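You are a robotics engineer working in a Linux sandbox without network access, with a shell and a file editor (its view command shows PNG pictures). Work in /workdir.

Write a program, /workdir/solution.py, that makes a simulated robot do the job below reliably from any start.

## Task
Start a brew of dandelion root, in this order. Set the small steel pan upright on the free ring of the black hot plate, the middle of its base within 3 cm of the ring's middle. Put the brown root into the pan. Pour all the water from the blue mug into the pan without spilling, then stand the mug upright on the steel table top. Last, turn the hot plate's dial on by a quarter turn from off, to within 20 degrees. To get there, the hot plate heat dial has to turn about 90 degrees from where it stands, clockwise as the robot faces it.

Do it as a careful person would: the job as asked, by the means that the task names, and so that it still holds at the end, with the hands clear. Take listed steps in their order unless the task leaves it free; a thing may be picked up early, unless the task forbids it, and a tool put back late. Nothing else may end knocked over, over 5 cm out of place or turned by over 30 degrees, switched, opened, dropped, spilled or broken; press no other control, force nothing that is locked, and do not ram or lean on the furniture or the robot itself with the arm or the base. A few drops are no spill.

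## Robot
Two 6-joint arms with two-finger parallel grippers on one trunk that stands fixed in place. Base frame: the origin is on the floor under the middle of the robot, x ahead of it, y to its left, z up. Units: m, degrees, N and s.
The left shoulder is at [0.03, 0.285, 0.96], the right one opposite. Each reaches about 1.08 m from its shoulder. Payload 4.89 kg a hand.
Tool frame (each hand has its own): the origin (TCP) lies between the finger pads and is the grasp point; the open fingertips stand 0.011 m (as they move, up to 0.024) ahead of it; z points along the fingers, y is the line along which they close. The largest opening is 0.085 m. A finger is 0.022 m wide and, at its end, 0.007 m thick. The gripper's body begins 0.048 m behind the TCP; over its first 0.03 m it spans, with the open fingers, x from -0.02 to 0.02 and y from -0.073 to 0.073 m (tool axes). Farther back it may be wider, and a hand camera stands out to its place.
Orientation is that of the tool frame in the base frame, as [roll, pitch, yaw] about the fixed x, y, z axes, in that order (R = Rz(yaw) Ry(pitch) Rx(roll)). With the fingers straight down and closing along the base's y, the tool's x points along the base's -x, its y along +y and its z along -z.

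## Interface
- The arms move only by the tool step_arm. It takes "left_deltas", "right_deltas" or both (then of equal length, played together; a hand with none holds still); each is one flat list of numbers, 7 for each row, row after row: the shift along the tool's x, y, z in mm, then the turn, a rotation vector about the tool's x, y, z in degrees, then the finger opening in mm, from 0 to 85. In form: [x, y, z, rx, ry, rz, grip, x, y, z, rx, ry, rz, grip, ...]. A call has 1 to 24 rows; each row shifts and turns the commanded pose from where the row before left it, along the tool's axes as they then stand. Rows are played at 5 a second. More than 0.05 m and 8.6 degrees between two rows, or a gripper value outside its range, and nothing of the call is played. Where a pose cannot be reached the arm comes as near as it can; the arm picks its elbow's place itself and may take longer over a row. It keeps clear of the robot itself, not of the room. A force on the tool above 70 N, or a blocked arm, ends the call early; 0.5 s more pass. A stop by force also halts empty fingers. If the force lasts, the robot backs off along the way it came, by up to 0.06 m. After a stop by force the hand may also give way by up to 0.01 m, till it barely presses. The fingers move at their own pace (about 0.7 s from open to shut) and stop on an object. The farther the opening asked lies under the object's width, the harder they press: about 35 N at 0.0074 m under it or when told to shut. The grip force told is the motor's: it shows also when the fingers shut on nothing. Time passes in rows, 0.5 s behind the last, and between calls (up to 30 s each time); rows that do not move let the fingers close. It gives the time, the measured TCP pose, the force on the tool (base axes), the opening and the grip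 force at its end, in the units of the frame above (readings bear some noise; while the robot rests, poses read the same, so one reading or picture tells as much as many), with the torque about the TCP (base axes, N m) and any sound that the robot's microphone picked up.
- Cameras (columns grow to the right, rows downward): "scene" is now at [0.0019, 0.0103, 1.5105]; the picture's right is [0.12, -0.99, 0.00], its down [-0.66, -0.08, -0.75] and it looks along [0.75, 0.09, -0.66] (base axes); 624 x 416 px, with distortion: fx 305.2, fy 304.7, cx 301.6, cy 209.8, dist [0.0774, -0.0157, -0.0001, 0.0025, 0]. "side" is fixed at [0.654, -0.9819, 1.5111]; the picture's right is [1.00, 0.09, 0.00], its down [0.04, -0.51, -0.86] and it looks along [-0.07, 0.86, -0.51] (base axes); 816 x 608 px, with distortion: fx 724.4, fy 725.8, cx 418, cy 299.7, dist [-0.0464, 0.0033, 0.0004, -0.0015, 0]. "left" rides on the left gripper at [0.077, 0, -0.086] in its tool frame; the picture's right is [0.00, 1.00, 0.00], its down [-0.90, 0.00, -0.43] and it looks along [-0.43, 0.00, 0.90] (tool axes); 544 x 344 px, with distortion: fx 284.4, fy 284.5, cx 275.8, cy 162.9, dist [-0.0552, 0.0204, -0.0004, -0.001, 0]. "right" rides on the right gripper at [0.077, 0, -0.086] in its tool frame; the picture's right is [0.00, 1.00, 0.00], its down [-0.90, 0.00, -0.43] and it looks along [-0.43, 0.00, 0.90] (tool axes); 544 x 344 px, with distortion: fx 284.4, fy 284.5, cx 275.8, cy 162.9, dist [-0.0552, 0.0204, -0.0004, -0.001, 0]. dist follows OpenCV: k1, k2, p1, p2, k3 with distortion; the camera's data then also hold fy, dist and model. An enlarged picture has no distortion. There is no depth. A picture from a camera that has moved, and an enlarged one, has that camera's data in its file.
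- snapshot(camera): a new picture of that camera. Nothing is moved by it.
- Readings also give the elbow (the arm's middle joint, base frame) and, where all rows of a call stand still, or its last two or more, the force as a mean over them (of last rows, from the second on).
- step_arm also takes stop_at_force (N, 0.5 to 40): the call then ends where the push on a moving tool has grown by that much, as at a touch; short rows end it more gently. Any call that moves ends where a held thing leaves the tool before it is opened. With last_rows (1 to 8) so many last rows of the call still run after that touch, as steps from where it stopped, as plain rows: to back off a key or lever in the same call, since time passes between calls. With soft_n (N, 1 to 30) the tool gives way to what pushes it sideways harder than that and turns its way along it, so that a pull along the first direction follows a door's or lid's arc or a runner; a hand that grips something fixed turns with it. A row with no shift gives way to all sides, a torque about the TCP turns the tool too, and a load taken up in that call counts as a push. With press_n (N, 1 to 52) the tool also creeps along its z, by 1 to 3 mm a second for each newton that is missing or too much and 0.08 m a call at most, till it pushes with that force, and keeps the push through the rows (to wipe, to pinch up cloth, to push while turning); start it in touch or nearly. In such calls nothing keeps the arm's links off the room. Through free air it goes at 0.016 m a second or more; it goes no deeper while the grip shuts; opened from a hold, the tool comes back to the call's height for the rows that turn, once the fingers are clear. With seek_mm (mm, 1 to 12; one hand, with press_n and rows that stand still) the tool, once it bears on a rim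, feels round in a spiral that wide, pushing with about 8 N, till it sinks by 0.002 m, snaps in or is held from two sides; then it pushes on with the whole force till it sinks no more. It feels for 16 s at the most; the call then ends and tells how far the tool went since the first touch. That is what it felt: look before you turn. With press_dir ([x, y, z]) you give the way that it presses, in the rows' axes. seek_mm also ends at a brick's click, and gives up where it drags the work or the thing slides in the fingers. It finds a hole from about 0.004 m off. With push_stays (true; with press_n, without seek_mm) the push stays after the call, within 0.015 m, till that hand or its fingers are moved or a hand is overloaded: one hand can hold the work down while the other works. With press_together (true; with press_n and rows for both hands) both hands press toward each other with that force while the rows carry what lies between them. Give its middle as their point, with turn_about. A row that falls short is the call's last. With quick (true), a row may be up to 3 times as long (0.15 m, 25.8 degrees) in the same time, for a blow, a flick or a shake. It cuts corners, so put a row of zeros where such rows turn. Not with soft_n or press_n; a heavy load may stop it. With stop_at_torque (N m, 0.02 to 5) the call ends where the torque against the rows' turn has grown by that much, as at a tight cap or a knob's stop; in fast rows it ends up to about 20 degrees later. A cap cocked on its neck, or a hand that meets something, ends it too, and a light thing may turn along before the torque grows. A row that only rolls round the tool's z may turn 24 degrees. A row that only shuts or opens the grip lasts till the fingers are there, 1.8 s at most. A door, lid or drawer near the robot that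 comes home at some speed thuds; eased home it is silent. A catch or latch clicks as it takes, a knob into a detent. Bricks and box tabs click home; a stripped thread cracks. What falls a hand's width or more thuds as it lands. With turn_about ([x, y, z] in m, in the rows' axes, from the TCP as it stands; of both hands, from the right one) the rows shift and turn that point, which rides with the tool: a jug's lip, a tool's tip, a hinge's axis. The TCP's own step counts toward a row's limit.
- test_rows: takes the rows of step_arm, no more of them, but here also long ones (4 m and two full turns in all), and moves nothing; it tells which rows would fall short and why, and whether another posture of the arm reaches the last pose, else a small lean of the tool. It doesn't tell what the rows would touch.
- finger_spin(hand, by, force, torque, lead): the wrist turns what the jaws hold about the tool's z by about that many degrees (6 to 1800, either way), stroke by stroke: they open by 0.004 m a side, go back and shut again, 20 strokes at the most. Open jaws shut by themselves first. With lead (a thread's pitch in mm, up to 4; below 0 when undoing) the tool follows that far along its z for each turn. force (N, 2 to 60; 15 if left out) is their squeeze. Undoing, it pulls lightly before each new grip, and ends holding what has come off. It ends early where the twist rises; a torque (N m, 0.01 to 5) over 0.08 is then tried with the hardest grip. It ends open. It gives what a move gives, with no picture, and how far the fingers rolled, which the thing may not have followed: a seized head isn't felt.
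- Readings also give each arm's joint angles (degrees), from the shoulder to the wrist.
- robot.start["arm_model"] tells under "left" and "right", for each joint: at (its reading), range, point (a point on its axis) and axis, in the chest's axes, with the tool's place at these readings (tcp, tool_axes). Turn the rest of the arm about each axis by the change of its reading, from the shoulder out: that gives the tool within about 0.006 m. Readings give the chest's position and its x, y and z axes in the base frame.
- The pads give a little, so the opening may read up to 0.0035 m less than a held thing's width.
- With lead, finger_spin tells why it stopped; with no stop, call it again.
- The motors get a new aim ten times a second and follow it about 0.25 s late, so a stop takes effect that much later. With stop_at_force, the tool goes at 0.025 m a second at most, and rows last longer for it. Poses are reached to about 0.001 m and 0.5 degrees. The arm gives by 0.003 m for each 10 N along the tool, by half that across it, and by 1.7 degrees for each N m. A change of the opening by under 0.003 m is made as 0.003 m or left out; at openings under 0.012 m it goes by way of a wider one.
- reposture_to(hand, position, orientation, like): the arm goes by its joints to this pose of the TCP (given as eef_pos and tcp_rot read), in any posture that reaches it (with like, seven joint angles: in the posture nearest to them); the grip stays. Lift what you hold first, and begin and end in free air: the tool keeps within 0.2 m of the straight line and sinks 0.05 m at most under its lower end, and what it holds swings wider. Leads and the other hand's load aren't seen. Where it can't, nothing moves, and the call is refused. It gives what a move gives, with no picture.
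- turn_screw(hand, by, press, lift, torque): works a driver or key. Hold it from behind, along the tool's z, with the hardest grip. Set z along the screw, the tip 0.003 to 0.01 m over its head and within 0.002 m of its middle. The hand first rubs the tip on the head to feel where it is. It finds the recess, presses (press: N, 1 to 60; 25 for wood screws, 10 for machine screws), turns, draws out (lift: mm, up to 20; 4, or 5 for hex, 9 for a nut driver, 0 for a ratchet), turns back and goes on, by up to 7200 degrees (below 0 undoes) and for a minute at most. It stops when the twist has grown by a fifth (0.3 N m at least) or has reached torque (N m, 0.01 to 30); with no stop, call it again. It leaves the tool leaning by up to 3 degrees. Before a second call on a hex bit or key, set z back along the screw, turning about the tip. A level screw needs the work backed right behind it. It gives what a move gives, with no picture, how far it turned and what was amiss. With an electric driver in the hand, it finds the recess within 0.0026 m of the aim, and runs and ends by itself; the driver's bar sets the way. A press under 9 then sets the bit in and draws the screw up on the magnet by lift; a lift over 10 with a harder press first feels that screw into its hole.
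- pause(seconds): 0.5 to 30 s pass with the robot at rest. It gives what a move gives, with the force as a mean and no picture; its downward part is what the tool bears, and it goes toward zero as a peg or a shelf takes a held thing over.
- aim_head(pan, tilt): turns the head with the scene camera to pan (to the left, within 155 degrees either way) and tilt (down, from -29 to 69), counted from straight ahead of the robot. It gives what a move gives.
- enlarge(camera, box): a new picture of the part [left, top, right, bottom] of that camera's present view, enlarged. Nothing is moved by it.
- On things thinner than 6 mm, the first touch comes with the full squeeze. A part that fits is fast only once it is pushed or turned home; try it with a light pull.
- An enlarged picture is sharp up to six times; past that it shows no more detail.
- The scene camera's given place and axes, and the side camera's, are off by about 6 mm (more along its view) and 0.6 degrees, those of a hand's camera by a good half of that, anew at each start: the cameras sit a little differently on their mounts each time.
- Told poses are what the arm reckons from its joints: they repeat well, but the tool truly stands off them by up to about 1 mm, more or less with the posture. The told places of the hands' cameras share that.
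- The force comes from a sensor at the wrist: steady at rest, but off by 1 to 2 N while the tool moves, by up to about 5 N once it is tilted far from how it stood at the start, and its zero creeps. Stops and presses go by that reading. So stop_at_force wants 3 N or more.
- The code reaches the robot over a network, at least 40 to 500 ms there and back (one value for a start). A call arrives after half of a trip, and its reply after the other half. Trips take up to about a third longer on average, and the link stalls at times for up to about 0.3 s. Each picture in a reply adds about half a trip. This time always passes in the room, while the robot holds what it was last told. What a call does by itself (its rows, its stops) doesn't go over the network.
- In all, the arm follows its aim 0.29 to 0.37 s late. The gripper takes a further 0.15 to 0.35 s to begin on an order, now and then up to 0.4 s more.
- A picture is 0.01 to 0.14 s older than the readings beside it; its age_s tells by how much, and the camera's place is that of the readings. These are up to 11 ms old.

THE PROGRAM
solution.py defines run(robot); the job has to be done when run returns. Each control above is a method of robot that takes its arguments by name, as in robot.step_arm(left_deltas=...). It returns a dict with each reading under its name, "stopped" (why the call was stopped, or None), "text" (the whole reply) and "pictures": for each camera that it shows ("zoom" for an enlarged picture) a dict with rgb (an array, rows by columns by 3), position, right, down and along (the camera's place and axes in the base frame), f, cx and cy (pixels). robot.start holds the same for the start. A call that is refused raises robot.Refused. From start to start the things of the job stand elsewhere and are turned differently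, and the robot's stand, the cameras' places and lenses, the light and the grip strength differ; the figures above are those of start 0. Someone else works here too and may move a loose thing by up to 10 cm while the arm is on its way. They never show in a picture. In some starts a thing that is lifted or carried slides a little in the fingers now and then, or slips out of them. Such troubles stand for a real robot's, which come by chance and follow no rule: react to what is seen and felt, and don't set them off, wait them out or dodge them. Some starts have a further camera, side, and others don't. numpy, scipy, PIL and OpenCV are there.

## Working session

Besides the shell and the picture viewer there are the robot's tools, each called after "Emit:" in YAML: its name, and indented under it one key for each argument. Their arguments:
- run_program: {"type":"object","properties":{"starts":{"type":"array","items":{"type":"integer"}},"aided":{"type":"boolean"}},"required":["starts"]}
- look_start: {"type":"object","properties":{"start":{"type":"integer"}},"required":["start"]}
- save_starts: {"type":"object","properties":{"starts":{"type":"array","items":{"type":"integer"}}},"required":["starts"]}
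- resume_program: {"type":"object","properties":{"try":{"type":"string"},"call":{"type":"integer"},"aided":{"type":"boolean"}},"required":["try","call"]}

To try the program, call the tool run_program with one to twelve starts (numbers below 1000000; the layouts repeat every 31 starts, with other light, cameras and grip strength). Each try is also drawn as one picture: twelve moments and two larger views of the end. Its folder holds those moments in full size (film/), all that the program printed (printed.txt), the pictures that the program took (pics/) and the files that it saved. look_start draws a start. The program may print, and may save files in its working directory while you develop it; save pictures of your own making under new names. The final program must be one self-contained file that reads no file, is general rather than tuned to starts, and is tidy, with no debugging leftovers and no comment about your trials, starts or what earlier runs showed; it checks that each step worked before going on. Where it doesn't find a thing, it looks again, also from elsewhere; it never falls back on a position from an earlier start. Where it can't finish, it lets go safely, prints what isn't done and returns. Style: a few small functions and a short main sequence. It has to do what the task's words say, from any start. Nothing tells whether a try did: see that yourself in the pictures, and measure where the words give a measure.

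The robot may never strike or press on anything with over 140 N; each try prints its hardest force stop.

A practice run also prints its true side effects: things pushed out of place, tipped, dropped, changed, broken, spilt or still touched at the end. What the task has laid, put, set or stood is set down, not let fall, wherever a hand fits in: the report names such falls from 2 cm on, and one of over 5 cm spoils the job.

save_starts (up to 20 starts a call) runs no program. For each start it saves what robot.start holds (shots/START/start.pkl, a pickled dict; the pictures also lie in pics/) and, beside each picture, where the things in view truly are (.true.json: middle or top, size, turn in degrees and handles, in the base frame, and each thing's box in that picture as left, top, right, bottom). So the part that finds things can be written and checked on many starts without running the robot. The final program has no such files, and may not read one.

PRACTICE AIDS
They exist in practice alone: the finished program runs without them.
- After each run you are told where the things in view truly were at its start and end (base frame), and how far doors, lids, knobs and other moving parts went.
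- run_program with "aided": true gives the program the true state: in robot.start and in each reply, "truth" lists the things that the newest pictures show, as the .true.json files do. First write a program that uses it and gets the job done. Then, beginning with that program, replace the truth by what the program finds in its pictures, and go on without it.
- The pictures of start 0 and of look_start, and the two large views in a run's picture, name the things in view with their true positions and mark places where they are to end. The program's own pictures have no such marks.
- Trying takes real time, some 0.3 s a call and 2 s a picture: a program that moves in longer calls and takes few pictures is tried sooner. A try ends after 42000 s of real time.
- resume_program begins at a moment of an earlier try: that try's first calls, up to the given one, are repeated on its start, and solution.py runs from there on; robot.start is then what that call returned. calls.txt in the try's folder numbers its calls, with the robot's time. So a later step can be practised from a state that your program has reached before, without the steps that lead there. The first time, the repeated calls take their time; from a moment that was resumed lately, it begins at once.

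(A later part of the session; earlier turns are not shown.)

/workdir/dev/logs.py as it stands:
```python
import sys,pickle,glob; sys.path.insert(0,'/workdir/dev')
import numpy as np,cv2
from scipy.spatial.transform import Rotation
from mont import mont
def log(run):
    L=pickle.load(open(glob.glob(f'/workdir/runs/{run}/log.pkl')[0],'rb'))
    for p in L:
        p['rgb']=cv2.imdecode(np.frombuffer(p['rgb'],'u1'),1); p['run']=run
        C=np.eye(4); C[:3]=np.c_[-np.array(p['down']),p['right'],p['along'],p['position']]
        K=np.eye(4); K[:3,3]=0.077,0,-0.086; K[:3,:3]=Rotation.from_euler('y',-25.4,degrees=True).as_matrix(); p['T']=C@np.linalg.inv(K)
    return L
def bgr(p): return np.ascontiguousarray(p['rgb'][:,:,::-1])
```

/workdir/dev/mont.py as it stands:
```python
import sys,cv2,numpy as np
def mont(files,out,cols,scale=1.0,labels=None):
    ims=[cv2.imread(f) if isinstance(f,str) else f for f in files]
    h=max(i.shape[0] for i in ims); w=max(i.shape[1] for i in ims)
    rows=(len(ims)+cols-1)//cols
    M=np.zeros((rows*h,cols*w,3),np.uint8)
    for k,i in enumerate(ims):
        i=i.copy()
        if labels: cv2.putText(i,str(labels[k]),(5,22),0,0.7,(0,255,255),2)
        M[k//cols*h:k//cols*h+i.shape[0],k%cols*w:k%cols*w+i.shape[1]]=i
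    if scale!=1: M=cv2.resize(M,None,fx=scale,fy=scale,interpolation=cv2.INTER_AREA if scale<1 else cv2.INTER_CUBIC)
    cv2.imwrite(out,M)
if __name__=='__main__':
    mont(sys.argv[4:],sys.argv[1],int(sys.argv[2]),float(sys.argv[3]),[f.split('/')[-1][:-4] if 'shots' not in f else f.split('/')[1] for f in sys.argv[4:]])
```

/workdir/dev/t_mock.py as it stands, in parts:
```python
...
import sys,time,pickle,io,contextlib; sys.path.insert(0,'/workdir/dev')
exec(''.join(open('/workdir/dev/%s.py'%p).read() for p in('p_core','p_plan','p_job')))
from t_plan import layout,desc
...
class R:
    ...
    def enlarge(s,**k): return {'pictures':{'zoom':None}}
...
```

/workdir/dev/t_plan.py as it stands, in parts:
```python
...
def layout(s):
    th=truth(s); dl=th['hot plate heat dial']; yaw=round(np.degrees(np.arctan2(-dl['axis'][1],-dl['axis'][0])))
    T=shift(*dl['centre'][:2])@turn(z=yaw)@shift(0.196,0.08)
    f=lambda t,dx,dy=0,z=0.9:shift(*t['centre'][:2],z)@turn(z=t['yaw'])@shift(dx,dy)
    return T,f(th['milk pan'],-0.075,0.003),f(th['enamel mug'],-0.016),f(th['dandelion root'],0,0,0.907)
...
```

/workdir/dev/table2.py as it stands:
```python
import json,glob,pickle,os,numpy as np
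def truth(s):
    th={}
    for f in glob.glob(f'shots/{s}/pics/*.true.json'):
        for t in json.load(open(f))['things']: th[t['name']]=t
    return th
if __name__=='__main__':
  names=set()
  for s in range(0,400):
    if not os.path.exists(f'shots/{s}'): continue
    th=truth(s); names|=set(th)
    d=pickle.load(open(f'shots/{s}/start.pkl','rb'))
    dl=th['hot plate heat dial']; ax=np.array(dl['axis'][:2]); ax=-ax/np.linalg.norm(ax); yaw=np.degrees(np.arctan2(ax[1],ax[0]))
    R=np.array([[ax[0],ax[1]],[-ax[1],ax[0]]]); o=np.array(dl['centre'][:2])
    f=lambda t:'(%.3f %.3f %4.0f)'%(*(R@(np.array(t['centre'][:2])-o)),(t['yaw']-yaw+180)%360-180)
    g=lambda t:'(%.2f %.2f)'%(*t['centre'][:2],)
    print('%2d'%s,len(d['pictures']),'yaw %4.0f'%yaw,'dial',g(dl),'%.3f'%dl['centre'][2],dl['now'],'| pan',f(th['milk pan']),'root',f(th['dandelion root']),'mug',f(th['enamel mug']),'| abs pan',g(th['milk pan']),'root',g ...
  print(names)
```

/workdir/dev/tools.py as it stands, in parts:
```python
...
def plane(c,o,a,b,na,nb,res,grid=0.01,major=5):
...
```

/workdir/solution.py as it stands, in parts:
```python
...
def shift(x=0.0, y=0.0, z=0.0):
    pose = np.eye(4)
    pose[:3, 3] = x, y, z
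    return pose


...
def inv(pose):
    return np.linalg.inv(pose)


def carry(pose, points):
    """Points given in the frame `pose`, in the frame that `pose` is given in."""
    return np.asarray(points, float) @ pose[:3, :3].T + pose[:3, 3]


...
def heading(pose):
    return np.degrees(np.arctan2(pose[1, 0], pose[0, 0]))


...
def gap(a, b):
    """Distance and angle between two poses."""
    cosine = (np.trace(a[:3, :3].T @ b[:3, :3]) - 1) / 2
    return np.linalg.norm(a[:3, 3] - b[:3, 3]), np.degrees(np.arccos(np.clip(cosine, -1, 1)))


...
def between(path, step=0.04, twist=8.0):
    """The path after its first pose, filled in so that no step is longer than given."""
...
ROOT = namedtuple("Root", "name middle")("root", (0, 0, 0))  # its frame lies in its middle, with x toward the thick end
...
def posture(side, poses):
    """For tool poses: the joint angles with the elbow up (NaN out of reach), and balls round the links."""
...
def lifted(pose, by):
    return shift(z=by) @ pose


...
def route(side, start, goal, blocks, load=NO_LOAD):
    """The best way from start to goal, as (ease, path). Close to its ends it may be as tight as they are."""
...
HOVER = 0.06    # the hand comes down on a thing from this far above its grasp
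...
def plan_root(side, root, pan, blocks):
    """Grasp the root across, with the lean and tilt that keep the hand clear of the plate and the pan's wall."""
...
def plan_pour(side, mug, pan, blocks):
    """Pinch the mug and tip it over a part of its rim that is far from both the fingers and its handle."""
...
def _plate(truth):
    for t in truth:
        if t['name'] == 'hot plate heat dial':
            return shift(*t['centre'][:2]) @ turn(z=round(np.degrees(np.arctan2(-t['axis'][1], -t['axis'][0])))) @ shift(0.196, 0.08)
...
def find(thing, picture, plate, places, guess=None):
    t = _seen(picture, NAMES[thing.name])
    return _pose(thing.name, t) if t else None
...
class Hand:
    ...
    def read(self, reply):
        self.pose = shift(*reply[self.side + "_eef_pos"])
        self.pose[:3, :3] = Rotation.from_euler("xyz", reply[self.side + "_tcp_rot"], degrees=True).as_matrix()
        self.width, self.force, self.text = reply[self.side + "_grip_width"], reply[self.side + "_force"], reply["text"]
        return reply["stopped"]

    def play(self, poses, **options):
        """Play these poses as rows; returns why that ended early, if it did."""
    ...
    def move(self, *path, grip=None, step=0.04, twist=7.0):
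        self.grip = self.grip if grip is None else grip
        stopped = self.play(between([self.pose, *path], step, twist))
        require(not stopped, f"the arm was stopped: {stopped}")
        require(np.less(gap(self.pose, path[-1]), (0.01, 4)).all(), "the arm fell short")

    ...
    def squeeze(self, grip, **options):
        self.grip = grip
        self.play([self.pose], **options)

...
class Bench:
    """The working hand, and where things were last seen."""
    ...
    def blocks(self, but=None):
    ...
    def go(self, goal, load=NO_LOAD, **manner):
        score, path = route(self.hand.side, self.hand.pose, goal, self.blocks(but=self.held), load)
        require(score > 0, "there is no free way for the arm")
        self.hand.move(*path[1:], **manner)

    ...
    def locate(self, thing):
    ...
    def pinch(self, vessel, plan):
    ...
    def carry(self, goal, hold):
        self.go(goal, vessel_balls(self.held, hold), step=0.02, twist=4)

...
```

View /workdir/dev/m1.jpg

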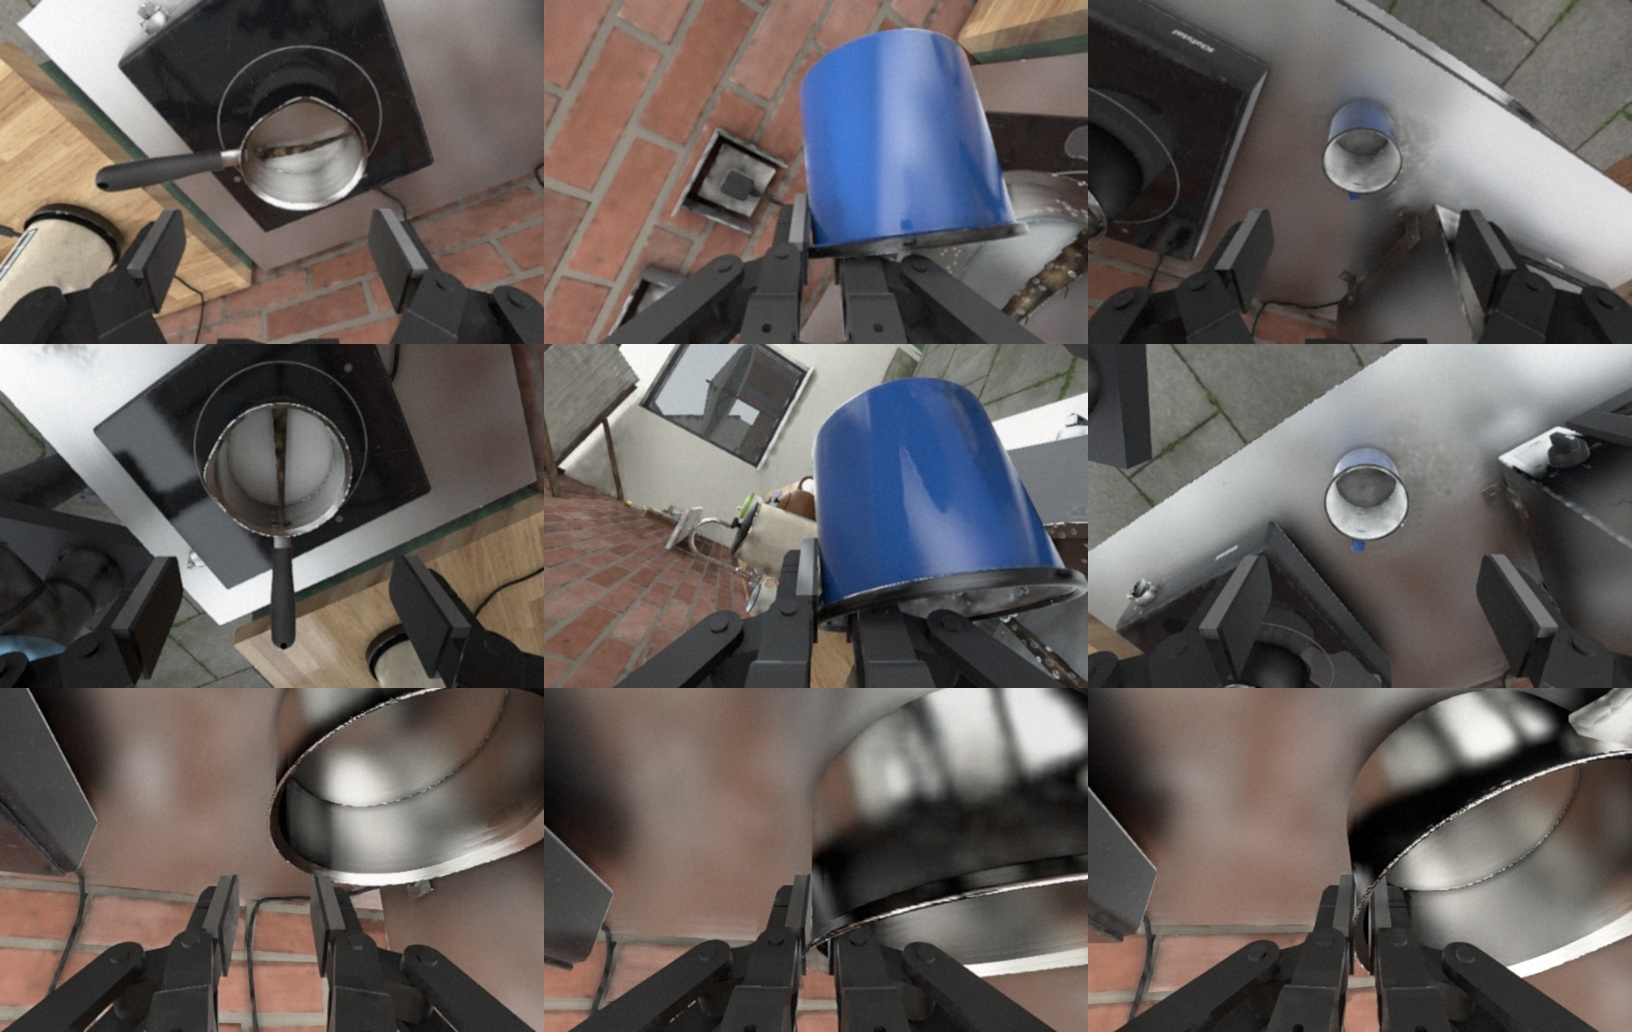

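```bash
cd /workdir; cat > /tmp/t.py <<'EOF'
import sys; sys.path.insert(0,'/workdir/dev')
from logs import *
for s in (9,14,29): print(s,[(p['call'],p['where'][8:]) for p in log(f'010_start{s}') if 'pour' in p['where']][:5])
EOF
python3 /tmp/t.py
cat > dev/x_pour.py <<'EOF'


def zoom(robot,cam,c,P,rad):
    P=np.array(P)-c['position']; z=P@c['along']; u=np.array([P@c['right']/z*c['f']+c['cx'],P@c['down']/z*c['f']+c['cy']]); h=rad*c['f']/z
    H,W=c['rgb'].shape[:2]
    return robot.enlarge(camera=cam,box=[int(b) for b in (max(0,u[0]-h*1.3),max(0,u[1]-h),min(W,u[0]+h*1.3),min(H,u[1]+h))])
def run(robot):
    bench=Bench(robot); truth=[]
    cams={}
    for cam in ('right','scene','side'):
        try:
            r=robot.snapshot(camera=cam); truth+=r['truth']; cams[cam]=r['pictures'][cam]
        except robot.Refused: pass
    bench.plate=_plate(truth); bench.hand=hand=bench.hands['right']
    for th in (PAN,ROOT,MUG): bench.places[th.name]=find(th,{'truth':truth},None,None)
    pan=bench.places['pan']; root=bench.places['root']
    plan=plan_pour(hand.side,bench.places['mug'],pan,bench.blocks(but=MUG))
    bench.pinch(MUG,plan); bench.carry(plan.path[0],plan.hold)
    d=plan.path[-1]@inv(plan.hold); az=np.degrees(np.arctan2(d[1,2],d[0,2])); print('pour az',az,'root',heading(root))
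    EXPERIMENT
EOF
python3 - <<'EOF'
s=open('/workdir/dev/x_pour.py').read().replace('EXPERIMENT','''hand.move(*plan.path[1:13],step=0.008,twist=2.6)
    for p in plan.path[13:22]:
        hand.move(p,step=0.008,twist=1.7); zoom(robot,'side',cams['side'],carry(pan,(0,0,0.07)),0.11)''')
P=lambda n:open('/workdir/dev/%s.py'%n).read()
open('/workdir/solution.py','w').write(P('p_core')+P('p_plan')+P('p_stub')+P('p_job')+s+P('p_debug'))
EOF
```

```text
9 [(48, 'views<locate<pour_water'), (50, 'hover<pinch<pour_water'), (54, 'pinch<pour_water'), (57, 'pinch<pour_water'), (68, 'pour_water')]
14 [(48, 'views<locate<pour_water'), (50, 'hover<pinch<pour_water'), (54, 'pinch<pour_water'), (57, 'pinch<pour_water'), (67, 'pour_water')]
29 [(54, 'views<locate<pour_water'), (56, 'hover<pinch<pour_water'), (60, 'pinch<pour_water'), (63, 'pinch<pour_water'), (73, 'pour_water')]
```

Emit:
resume_program:
  try: "010_start14"
  call: 48
  aided: true

```text
start 14: the program ran to its end; ended at 130 s after 34 calls; force stops 0; side effects: mug tipped; mug is still touched; picture: runs/011_start14/film.png
truly, at the start (base frame, m): milk pan middle [0.716, -0.569, 0.949], turned 135.0 degrees; hot plate top [0.471, -0.753, 0.965], turned -135.0 degrees; dandelion root middle [0.439, -0.434, 0.908], turned 10.0 degrees; pan top [0.766, -0.624, 0.905], turned 135.0 degrees; enamel mug middle [0.679, -0.197, 0.94], turned -124.0 degrees; cooking table top top [0.724, -0.512, 0.9], turned -135.0 degrees; hot plate heat dial middle [0.275, -0.67, 0.937], turned to 210.0 degrees (shut 210.0, open 0.0); hot plate middle [0.456, -0.739, 0.932], turned -135.0 degrees; mini oven temperature dial middle [0.708, -0.328, 1.092], turned to -0.0 degrees (shut 0.0, open 270.0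); mini oven timer dial middle [0.708, -0.328, 0.994], turned to -0.0 degrees (shut 0.0, open 270.0); hot plate plug middle [0.756, -0.925, 1.12], turned -135.0 degrees
truly, at the end (base frame, m): milk pan middle [0.397, -0.77, 1.014], turned -165.0 degrees; dandelion root middle [0.465, -0.751, 1.003], turned 12.0 degrees; enamel mug middle [0.412, -0.753, 1.096], turned -108.0 degrees; cooking table top top [0.724, -0.512, 0.9], turned -135.0 degrees; hot plate heat dial middle [0.275, -0.67, 0.937], turned to 210.0 degrees (shut 210.0, open 0.0); hot plate middle [0.456, -0.739, 0.932], turned -135.0 degrees; hot plate plug middle [0.756, -0.925, 1.12], turned -135.0 degrees; hot plate cord middle [0.704, -0.896, 0.952]
truly, parts that move: hot plate heat dial turns from 210 (shut) to 0 (open) degrees: 210 at the start, 210 to 210 on the way, 210 at the end; mini oven temperature dial turns from 0 (shut) to 270 (open) degrees: -0 at the start, -0 to -0 on the way, -0 at the end; mini oven timer dial turns from 0 (shut) to 270 (open) degrees: -0 at the start, -0 to -0 on the way, -0 at the end; mini oven door turns from 0 (shut) to 88 (open) degrees: -0 at the start, -0 to -0 on the way, -0 at the end; kettle lid turns from 0 (shut) to 82 (open) degrees: -0 at the start, -0 to -0 on the way, -0 at the end
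```

```bash
cd /workdir; grep -v truth runs/011_start14/debug.txt; cat > /tmp/t.py <<'EOF'
import sys; sys.path.insert(0,'/workdir/dev')
from logs import *
ims=[bgr(p) for p in log(sys.argv[1]) if p['cam']=='zoom']
mont(ims[:9],'dev/m1.jpg',3,0.62,list(range(60,110,5)))
EOF
python3 /tmp/t.py 011_start14
```

```text
weight 3.5 0.0104
pour az -14.999999999999986 root 12.0
calls 34 clock 129.8
```

View /workdir/dev/m1.jpg

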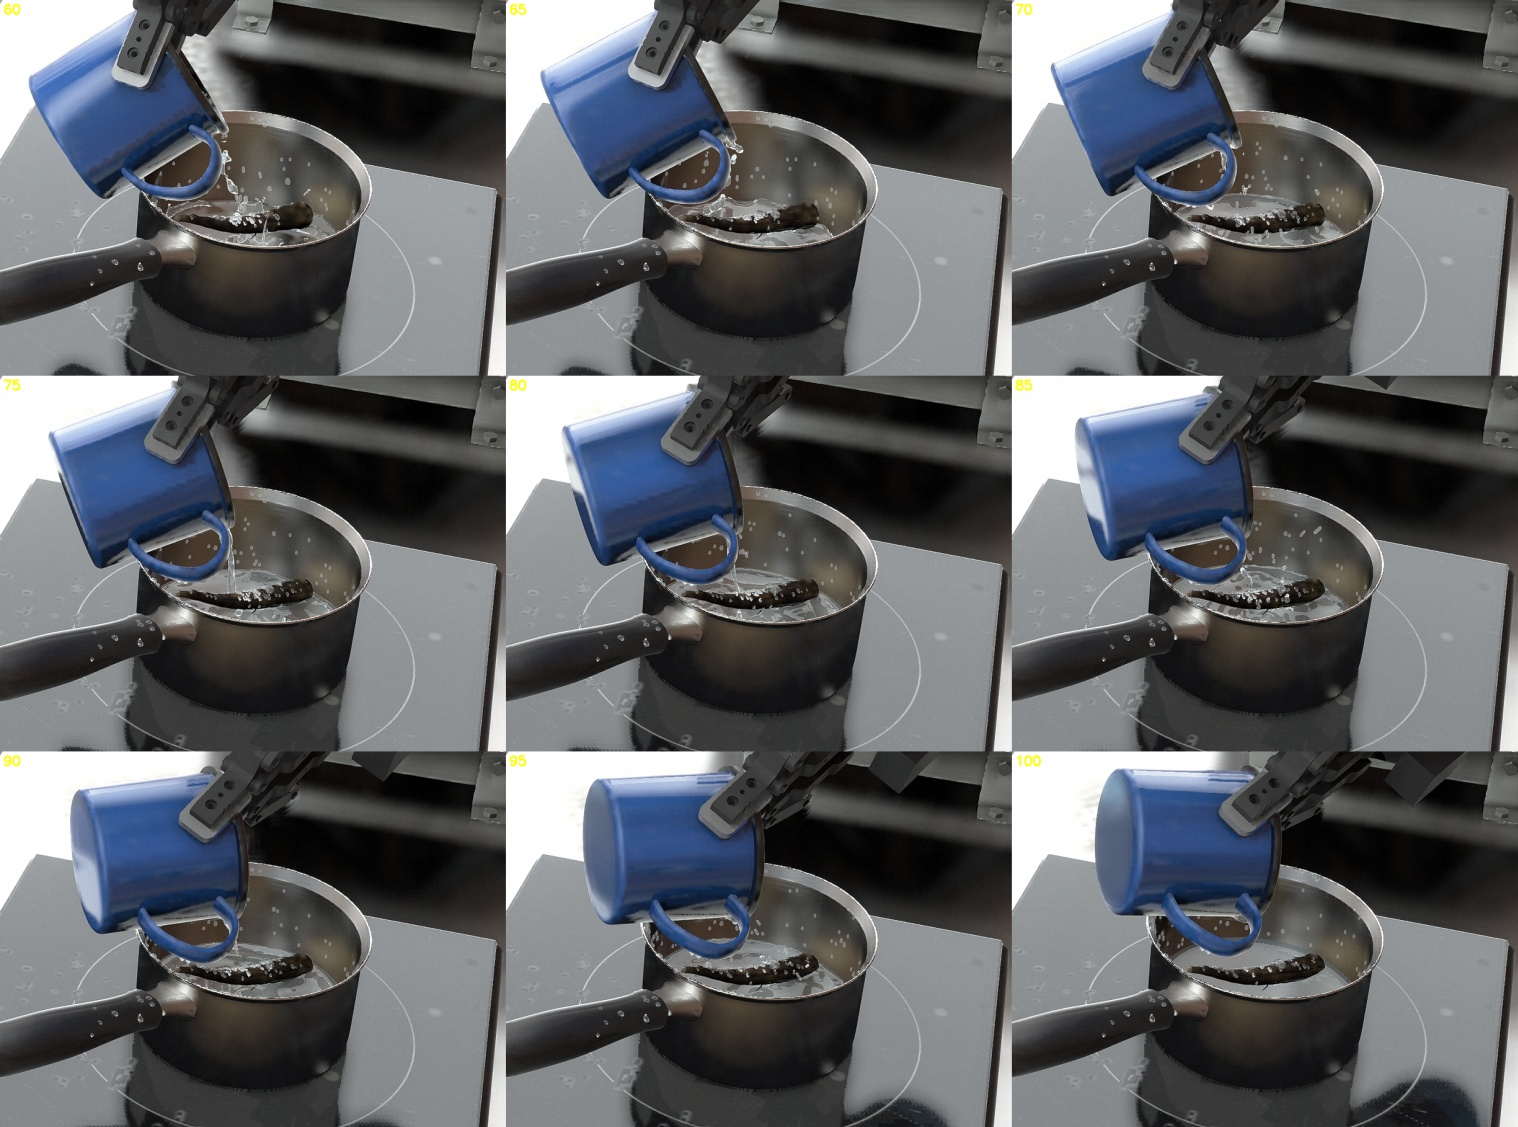

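```bash
cd /workdir; cat > /tmp/t.py <<'EOF'
import sys; sys.path.insert(0,'/workdir/dev')
from logs import *
from tools import plane
from t_plan import layout
ims=[]
for s in (9,14):
    T=layout(s)[0]
    L=[p for p in log(f'010_start{s}') if p['call']>76]
    for p in L:
        p={k:np.array(v) if isinstance(v,list) and k!='truth' else v for k,v in p.items()}
        ims.append(plane(p,[*T[:2,3],0.965],-T[:3,1],-T[:3,0],(-0.2,0.2),(-0.17,0.2),0.0008,0.05,2))
mont(ims,'dev/m1.jpg',3,1)
EOF
python3 /tmp/t.py
```

```text
(no output)
```

View /workdir/dev/m1.jpg

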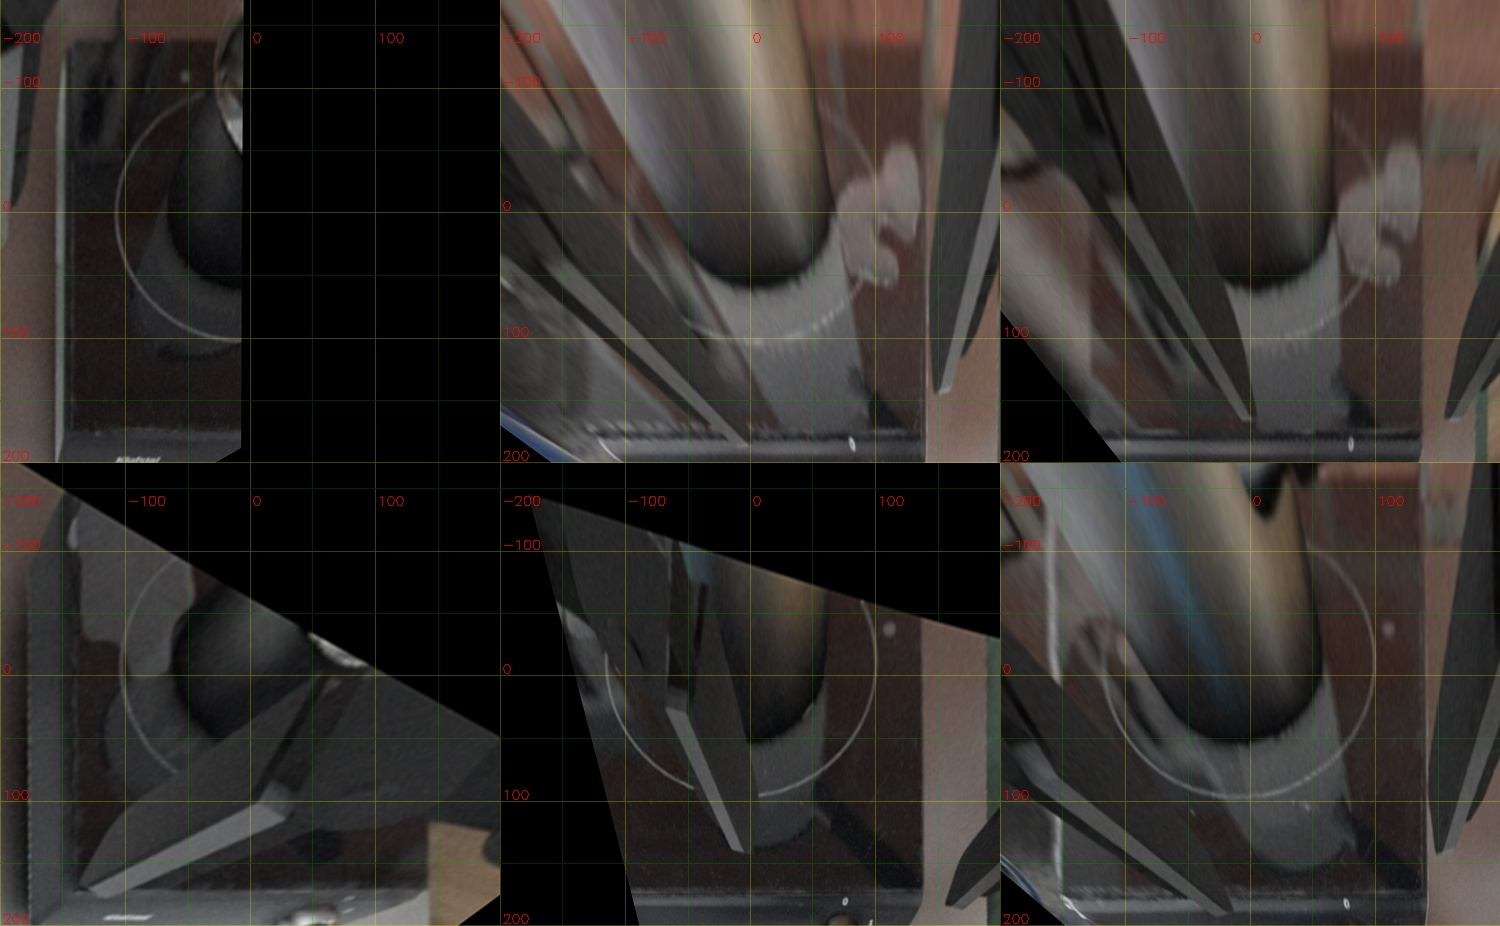

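```bash
cd /workdir; python3 - <<'EOF'
import sys; sys.path.insert(0,'/workdir/dev')
from logs import *
print([(p['call'],p['where'][8:]) for p in log('010_start18') if p['call']>36])
s=open('/workdir/dev/x_pour.py').read()
s=s[:s.index("    pan=bench.places")]+'''
    pan,root=bench.places['pan'],bench.places['root']
    plan = plan_root(hand.side, root, pan, bench.blocks(but=PAN)); grasp = root @ plan.grasp
    bench.go(grasp @ shift(z=-HOVER), grip=35); hand.move(grasp,step=0.02)
    for o in (15,12,10.5,9,7.5):
        r=robot.step_arm(right_deltas=[0,0,0,0,0,0,o]); print(o,r['right_grip_width'],r['right_finger_force'],r['clock'])
    hand.move(grasp,grip=35); hand.move(lifted(grasp,0.15)); hand.squeeze(0); r=robot.pause(seconds=1); print('shut',r['right_finger_force'])
    plan=plan_pour(hand.side,bench.locate(MUG),pan,bench.blocks(but=MUG))
    goal=lifted(bench.places['mug']@plan.grasp,HOVER)
    sc,path=route(hand.side,hand.pose,goal,bench.blocks()); P=between(path); print(sc,len(P))
    for i in range(0,len(P),4):
        hand.play(P[i:i+4]); print(i,np.round(gap(hand.pose,P[i:i+4][-1]),3),posture('right',np.array(P[i:i+4][-1:]))[0].round(0),[l for l in hand.text.split('\\n') if 'right' in l and ('joint' in l or 'elbow' in l) or ':' not in l or 'short' in l or 'reach' in l])
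        if gap(hand.pose,P[i:i+4][-1])[0]>0.01: print(hand.text); break
'''
P=lambda n:open('/workdir/dev/%s.py'%n).read()
open('/workdir/solution.py','w').write(P('p_core')+P('p_plan')+P('p_stub')+P('p_job')+s+P('p_debug'))
EOF
```

```text
[(39, 'pinch<move_vessel<set_pan'), (41, 'stand<move_vessel<set_pan'), (46, 'views<locate<move_vessel<set_pan'), (48, 'views<spot<locate<add_root'), (50, 'views<locate<add_root'), (53, 'hover<add_root'), (61, 'views<locate<add_root'), (64, 'hover<add_root'), (70, 'add_root'), (72, 'add_root'), (78, 'views<locate<add_root')]
```

```bash
cd /workdir; cat dev/p_core.py
```

```text
from collections import namedtuple
from itertools import product

import cv2
import numpy as np
from scipy.spatial.transform import Rotation

# ---------------------------------------------------------------- poses (4x4 matrices; m, degrees)


def shift(x=0.0, y=0.0, z=0.0):
    pose = np.eye(4)
    pose[:3, 3] = x, y, z
    return pose


def turn(x=0.0, y=0.0, z=0.0):
    pose = np.eye(4)
    pose[:3, :3] = Rotation.from_rotvec([x, y, z], degrees=True).as_matrix()
    return pose


def inv(pose):
    return np.linalg.inv(pose)


def carry(pose, points):
    """Points given in the frame `pose`, in the frame that `pose` is given in."""
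    return np.asarray(points, float) @ pose[:3, :3].T + pose[:3, 3]


def wrap(angle):
    return (angle + 180) % 360 - 180


def heading(pose):
    return np.degrees(np.arctan2(pose[1, 0], pose[0, 0]))


def aim(azimuth=0.0, lean=0.0):
    """Fingers down, leaning ahead by `lean` toward `azimuth`, the hand camera behind them."""
    return turn(z=azimuth) @ turn(y=180 - lean)


def gap(a, b):
    """Distance and angle between two poses."""
    cosine = (np.trace(a[:3, :3].T @ b[:3, :3]) - 1) / 2
    return np.linalg.norm(a[:3, 3] - b[:3, 3]), np.degrees(np.arccos(np.clip(cosine, -1, 1)))


def blend(a, b, parts):
    """The poses at these parts of the way from a to b."""
    parts = np.asarray(parts)[:, None]
    axis = Rotation.from_matrix(a[:3, :3].T @ b[:3, :3]).as_rotvec()
    poses = np.tile(np.eye(4), (len(parts), 1, 1))
    poses[:, :3, :3] = a[:3, :3] @ Rotation.from_rotvec(parts * axis).as_matrix()
    poses[:, :3, 3] = a[:3, 3] + parts * (b[:3, 3] - a[:3, 3])
    return poses


def between(path, step=0.04, twist=8.0):
    """The path after its first pose, filled in so that no step is longer than given."""
    filled = []
    for a, b in zip(path, path[1:]):
        count = int(max(1, *np.ceil(np.divide(gap(a, b), (step, twist)))))
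        filled.extend(blend(a, b, np.arange(1, count + 1) / count))
    return filled


def first(entry):
    return entry[0]


# ---------------------------------------------------------------- the workplace and its things

TABLE_Z, PLATE_Z = 0.9, 0.965
FURNITURE = [  # x, y, z spans from the floor under the ring's middle, x toward the wall
    ((-0.291, 0.31), (-1.5, 0.95), (0.0, TABLE_Z)),        # table and counter
    ((-0.188, 0.15), (-0.145, 0.145), (TABLE_Z, 0.93)),    # hot plate, whose front slopes
    ((-0.18, 0.15), (-0.143, 0.143), (0.93, PLATE_Z)),
    ((-0.21, -0.18), (-0.097, -0.063), (0.92, 0.954)),     # its dial
    ((-0.122, 0.195), (0.425, 0.875), (TABLE_Z, 1.175)),   # oven
    ((-0.143, -0.12), (0.45, 0.49), (0.975, 1.11)),        # its dials
    ((-0.172, -0.12), (0.53, 0.855), (1.125, 1.15)),       # its handle
    ((0.24, 0.33), (-0.5, 0.4), (1.05, 1.19)),             # sockets
    ((0.31, 0.6), (-2.0, 2.0), (0.0, 3.0)),                # wall
    ((-0.12, 0.17), (-0.7, -0.38), (TABLE_Z, 1.16))]       # kettle
TRUNK = [((-0.11, -0.03), (-0.04, 0.04), (0.8, 1.45)), ((-0.11, 0.06), (-0.08, 0.08), (1.42, 1.6)),  # mast, head
         ((-0.12, 0.18), (-0.56, 0.56), (0.0, 0.8)),                                                  # beam
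         ((-0.04, 0.16), (0.32, 0.52), (0.8, 1.03)), ((-0.04, 0.16), (-0.52, -0.32), (0.8, 1.03))]   # shoulders
DIAL = shift(-0.186, -0.08, 0.934) @ turn(y=12.7)  # its foot on the panel, x along its axis into the plate

# A vessel's frame lies in the middle of its base, with x toward its handle.
Vessel = namedtuple("Vessel", "name middle wall rim height handle handle_radius")
PAN = Vessel("pan", (0.03, 0, 0.07), 0.065, 0.070, 0.070, np.linspace((0.085, 0, 0.057), (0.206, 0, 0.087), 6), 0.015)
MUG = Vessel("mug", (0, 0, 0.08), 0.039, 0.043, 0.080, np.array([(0.05, 0, 0.06), (0.065, 0, 0.052), (0.058, 0, 0.03)]), 0.011)
ROOT = namedtuple("Root", "name middle")("root", (0, 0, 0))  # its frame lies in its middle, with x toward the thick end


def block(frame, xs, ys, zs, rounding=0.0):
    """An obstacle: a box in `frame`, widened all round its z by `rounding`."""
    spans = np.array([xs, ys, zs], float)
    return inv(frame @ shift(*spans.mean(1))), np.ptp(spans, axis=1) / 2, rounding


def handle_blocks(vessel, pose):
    r = vessel.handle_radius
    return [block(pose, (x, x), (y, y), (z - r, z + r), r) for x, y, z in vessel.handle]


def vessel_blocks(vessel, pose):
    return [block(pose, (0, 0), (0, 0), (0, vessel.height), vessel.rim)] + handle_blocks(vessel, pose)


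def circle(radius, z=0.0, count=8):
    angles = np.arange(count) * 2 * np.pi / count
    return np.c_[radius * np.cos(angles), radius * np.sin(angles), np.full(count, z)]


def vessel_balls(vessel, hold):
    """Balls round a vessel, in the frame of the tool that holds it at `hold`."""
    body = np.r_[circle(vessel.rim - 0.01, 0.01), circle(vessel.rim - 0.01, vessel.height - 0.01)]
    radii = [0.012] * len(body) + [vessel.handle_radius] * len(vessel.handle)
    return np.c_[carry(inv(hold), np.r_[body, vessel.handle]), radii]


# ---------------------------------------------------------------- reach, room and routes

ARM_BASE = np.array([0.06, 0.42, 0.96])
UPPER_ARM, FOREARM, WRIST_ASIDE, WRIST_LINK, HAND_LENGTH = 0.425, 0.392, 0.134, 0.1, 0.242
JOINT_RANGE = np.array([[-165, -85, 14, -58, 18, -168], [165, 105, 156, 265, 162, 168]])
FINGER = [(0.017, 0.004, 0.011), (0.033, -0.022, 0.011), (0.045, -0.04, 0.011), (0.055, -0.064, 0.014)]
HAND_BALLS = np.array([(0, side * y, z, r) for y, z, r in FINGER for side in (1, -1)] + [  # x, y, z, radius
    (0, 0, -0.045, 0.021), (0, 0, -0.11, 0.04), (0, 0, -0.15, 0.042), (0, 0, -0.195, 0.046), (0, 0, -0.242, 0.06),
    (0.08, 0, -0.098, 0.024), (-0.043, 0, -0.088, 0.021), (-0.043, 0, -0.112, 0.021)])
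NO_LOAD = np.zeros((0, 4))


def mirror(side):
    return np.array([1, 1 if side == "left" else -1, 1])


def posture(side, poses):
    """For tool poses: the joint angles with the elbow up (NaN out of reach), and balls round the links."""
    tool_x, tool_z, tcp = (poses[:, :3, k] * mirror(side) for k in (0, 2, 3))
    wrist = tcp - HAND_LENGTH * tool_z - ARM_BASE
    with np.errstate(invalid="ignore"):
        pan = -np.arctan2(wrist[:, 1], wrist[:, 0]) - np.arcsin(WRIST_ASIDE / np.hypot(*wrist[:, :2].T))
        out, across = np.c_[np.cos(pan), -np.sin(pan), 0 * pan], np.c_[np.sin(pan), np.cos(pan), 0 * pan]
        link = np.cross(tool_z, across)
        link /= np.linalg.norm(link, axis=1, keepdims=True)
        knuckle = wrist - WRIST_LINK * link
        far, high = np.sum(knuckle * out, 1), knuckle[:, 2]
        bend = np.arccos((far ** 2 + high ** 2 - UPPER_ARM ** 2 - FOREARM ** 2) / (2 * UPPER_ARM * FOREARM))
    lift = np.arctan2(far, high) - np.arctan2(FOREARM * np.sin(bend), UPPER_ARM + FOREARM * np.cos(bend))
    pitch = lift + bend + np.arctan2(link[:, 2], np.sum(link * out, 1))
    swing = np.arccos(np.clip(-np.sum(tool_z * across, 1), -1, 1))
    roll = np.arctan2(np.sum(np.cross(link, tool_x) * tool_z, 1), -np.sum(link * tool_x, 1))
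    elbow = UPPER_ARM * (out * np.sin(lift)[:, None] + np.outer(np.cos(lift), [0, 0, 1]))
    outer = knuckle + WRIST_ASIDE * across
    spots = [knuckle, elbow - WRIST_ASIDE * across] + [elbow + k * (outer - elbow) for k in np.linspace(0, 1, 6)]
    links = (np.stack(spots, 1) + ARM_BASE) * mirror(side)
    return np.degrees(np.c_[pan, lift, bend, pitch, swing, roll]), links, [.06, .075, .07, .055, .05, .05, .05, .06]


def clearance(centres, radii, blocks):
    """For each set of balls, the least room between any of them and any of the blocks."""
    rooms = []
    for into_block, half, rounding in blocks:
        over = np.abs(carry(into_block, centres)) - half
        aside = np.linalg.norm(np.maximum(over[..., :2], 0), axis=-1) - rounding
        rooms.append(np.hypot(np.maximum(aside, 0), np.maximum(over[..., 2], 0)) - radii)
    return np.min(rooms, axis=(0, 2))


def ease_at(side, poses, blocks, load):
    """How well an arm can take these poses in turn: below 0 not at all, at 1 with room to spare."""
    joints, links, link_radii = posture(side, poses)
    if np.isnan(joints).any() or np.abs(np.diff(joints, axis=0, prepend=joints[:1])).max() > 45:
        return np.full(len(poses), -9.0)
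    spare = np.minimum(joints - JOINT_RANGE[0], JOINT_RANGE[1] - joints).min(1)
    balls = np.r_[HAND_BALLS, load]
    centres = np.einsum("nij,kj->nki", poses[:, :3, :3], balls[:, :3]) + poses[:, None, :3, 3]
    room = clearance(np.concatenate([centres, links], 1), np.r_[balls[:, 3], link_radii], blocks)
    return np.minimum(np.minimum(spare / 20, room / 0.03), 1.0)


def ease(side, path, blocks, load=NO_LOAD):
    return ease_at(side, np.array(path[:1] + between(path)), blocks, load).min()


def lifted(pose, by):
    return shift(z=by) @ pose


def ways(side, start, goal):
    """Paths to choose from: straight, higher, drawn in toward the arm, and untwisting the wrist half way."""
    def outward(pose):
        x, y, _ = pose[:3, 3] - ARM_BASE * mirror(side)
        return np.degrees(np.arctan2(y, x))

    def via(pose, height, draw):
        return shift(*carry(turn(z=outward(pose)), (-draw, 0, height - pose[2, 3]))) @ pose

    yield [start, goal]
    for rise, draw_start, draw_goal in product((0, 0.04, 0.09, 0.16, 0.26), *[(0, 0.07, 0.16, -0.07)] * 2):
        height = max(start[2, 3], goal[2, 3]) + rise
        a, b = via(start, height, draw_start), via(goal, height, draw_goal)
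        yield [start, a, b, goal]
        for end in (a, b):
            middle = shift(*(a + b)[:3, 3] / 2)
            middle[:3, :3] = turn(z=outward(middle) + 90 - heading(end @ turn(z=90)))[:3, :3] @ end[:3, :3]
            yield [start, a, middle, b, goal]


def route(side, start, goal, blocks, load=NO_LOAD):
    """The best way from start to goal, as (ease, path). Close to its ends it may be as tight as they are."""
    def length(path):
        return sum(np.dot(gap(a, b), (1, 0.002)) for a, b in zip(path, path[1:]))

    def score(path):
        poses = np.array(path[:1] + between(path, step=0.02))
        eases = ease_at(side, poses, blocks, load)
        gone = np.r_[0, np.cumsum(np.linalg.norm(np.diff(poses[:, :3, 3], axis=0), axis=1))]
        hoped = np.minimum(np.minimum(eases[0] + 8 * gone, eases[-1] + 8 * (gone[-1] - gone)), 1.0)
        least = np.minimum(hoped - 0.15, 0.0)
        return ((eases - least) / (hoped - least)).min() if eases.min() > -1 else -9.0

    best = (-10.0, None)
    for path in sorted(ways(side, start, goal), key=length):
        best = max(best, (score(path), path), key=first)
        if best[0] > 0.85:
            break
    return best
```

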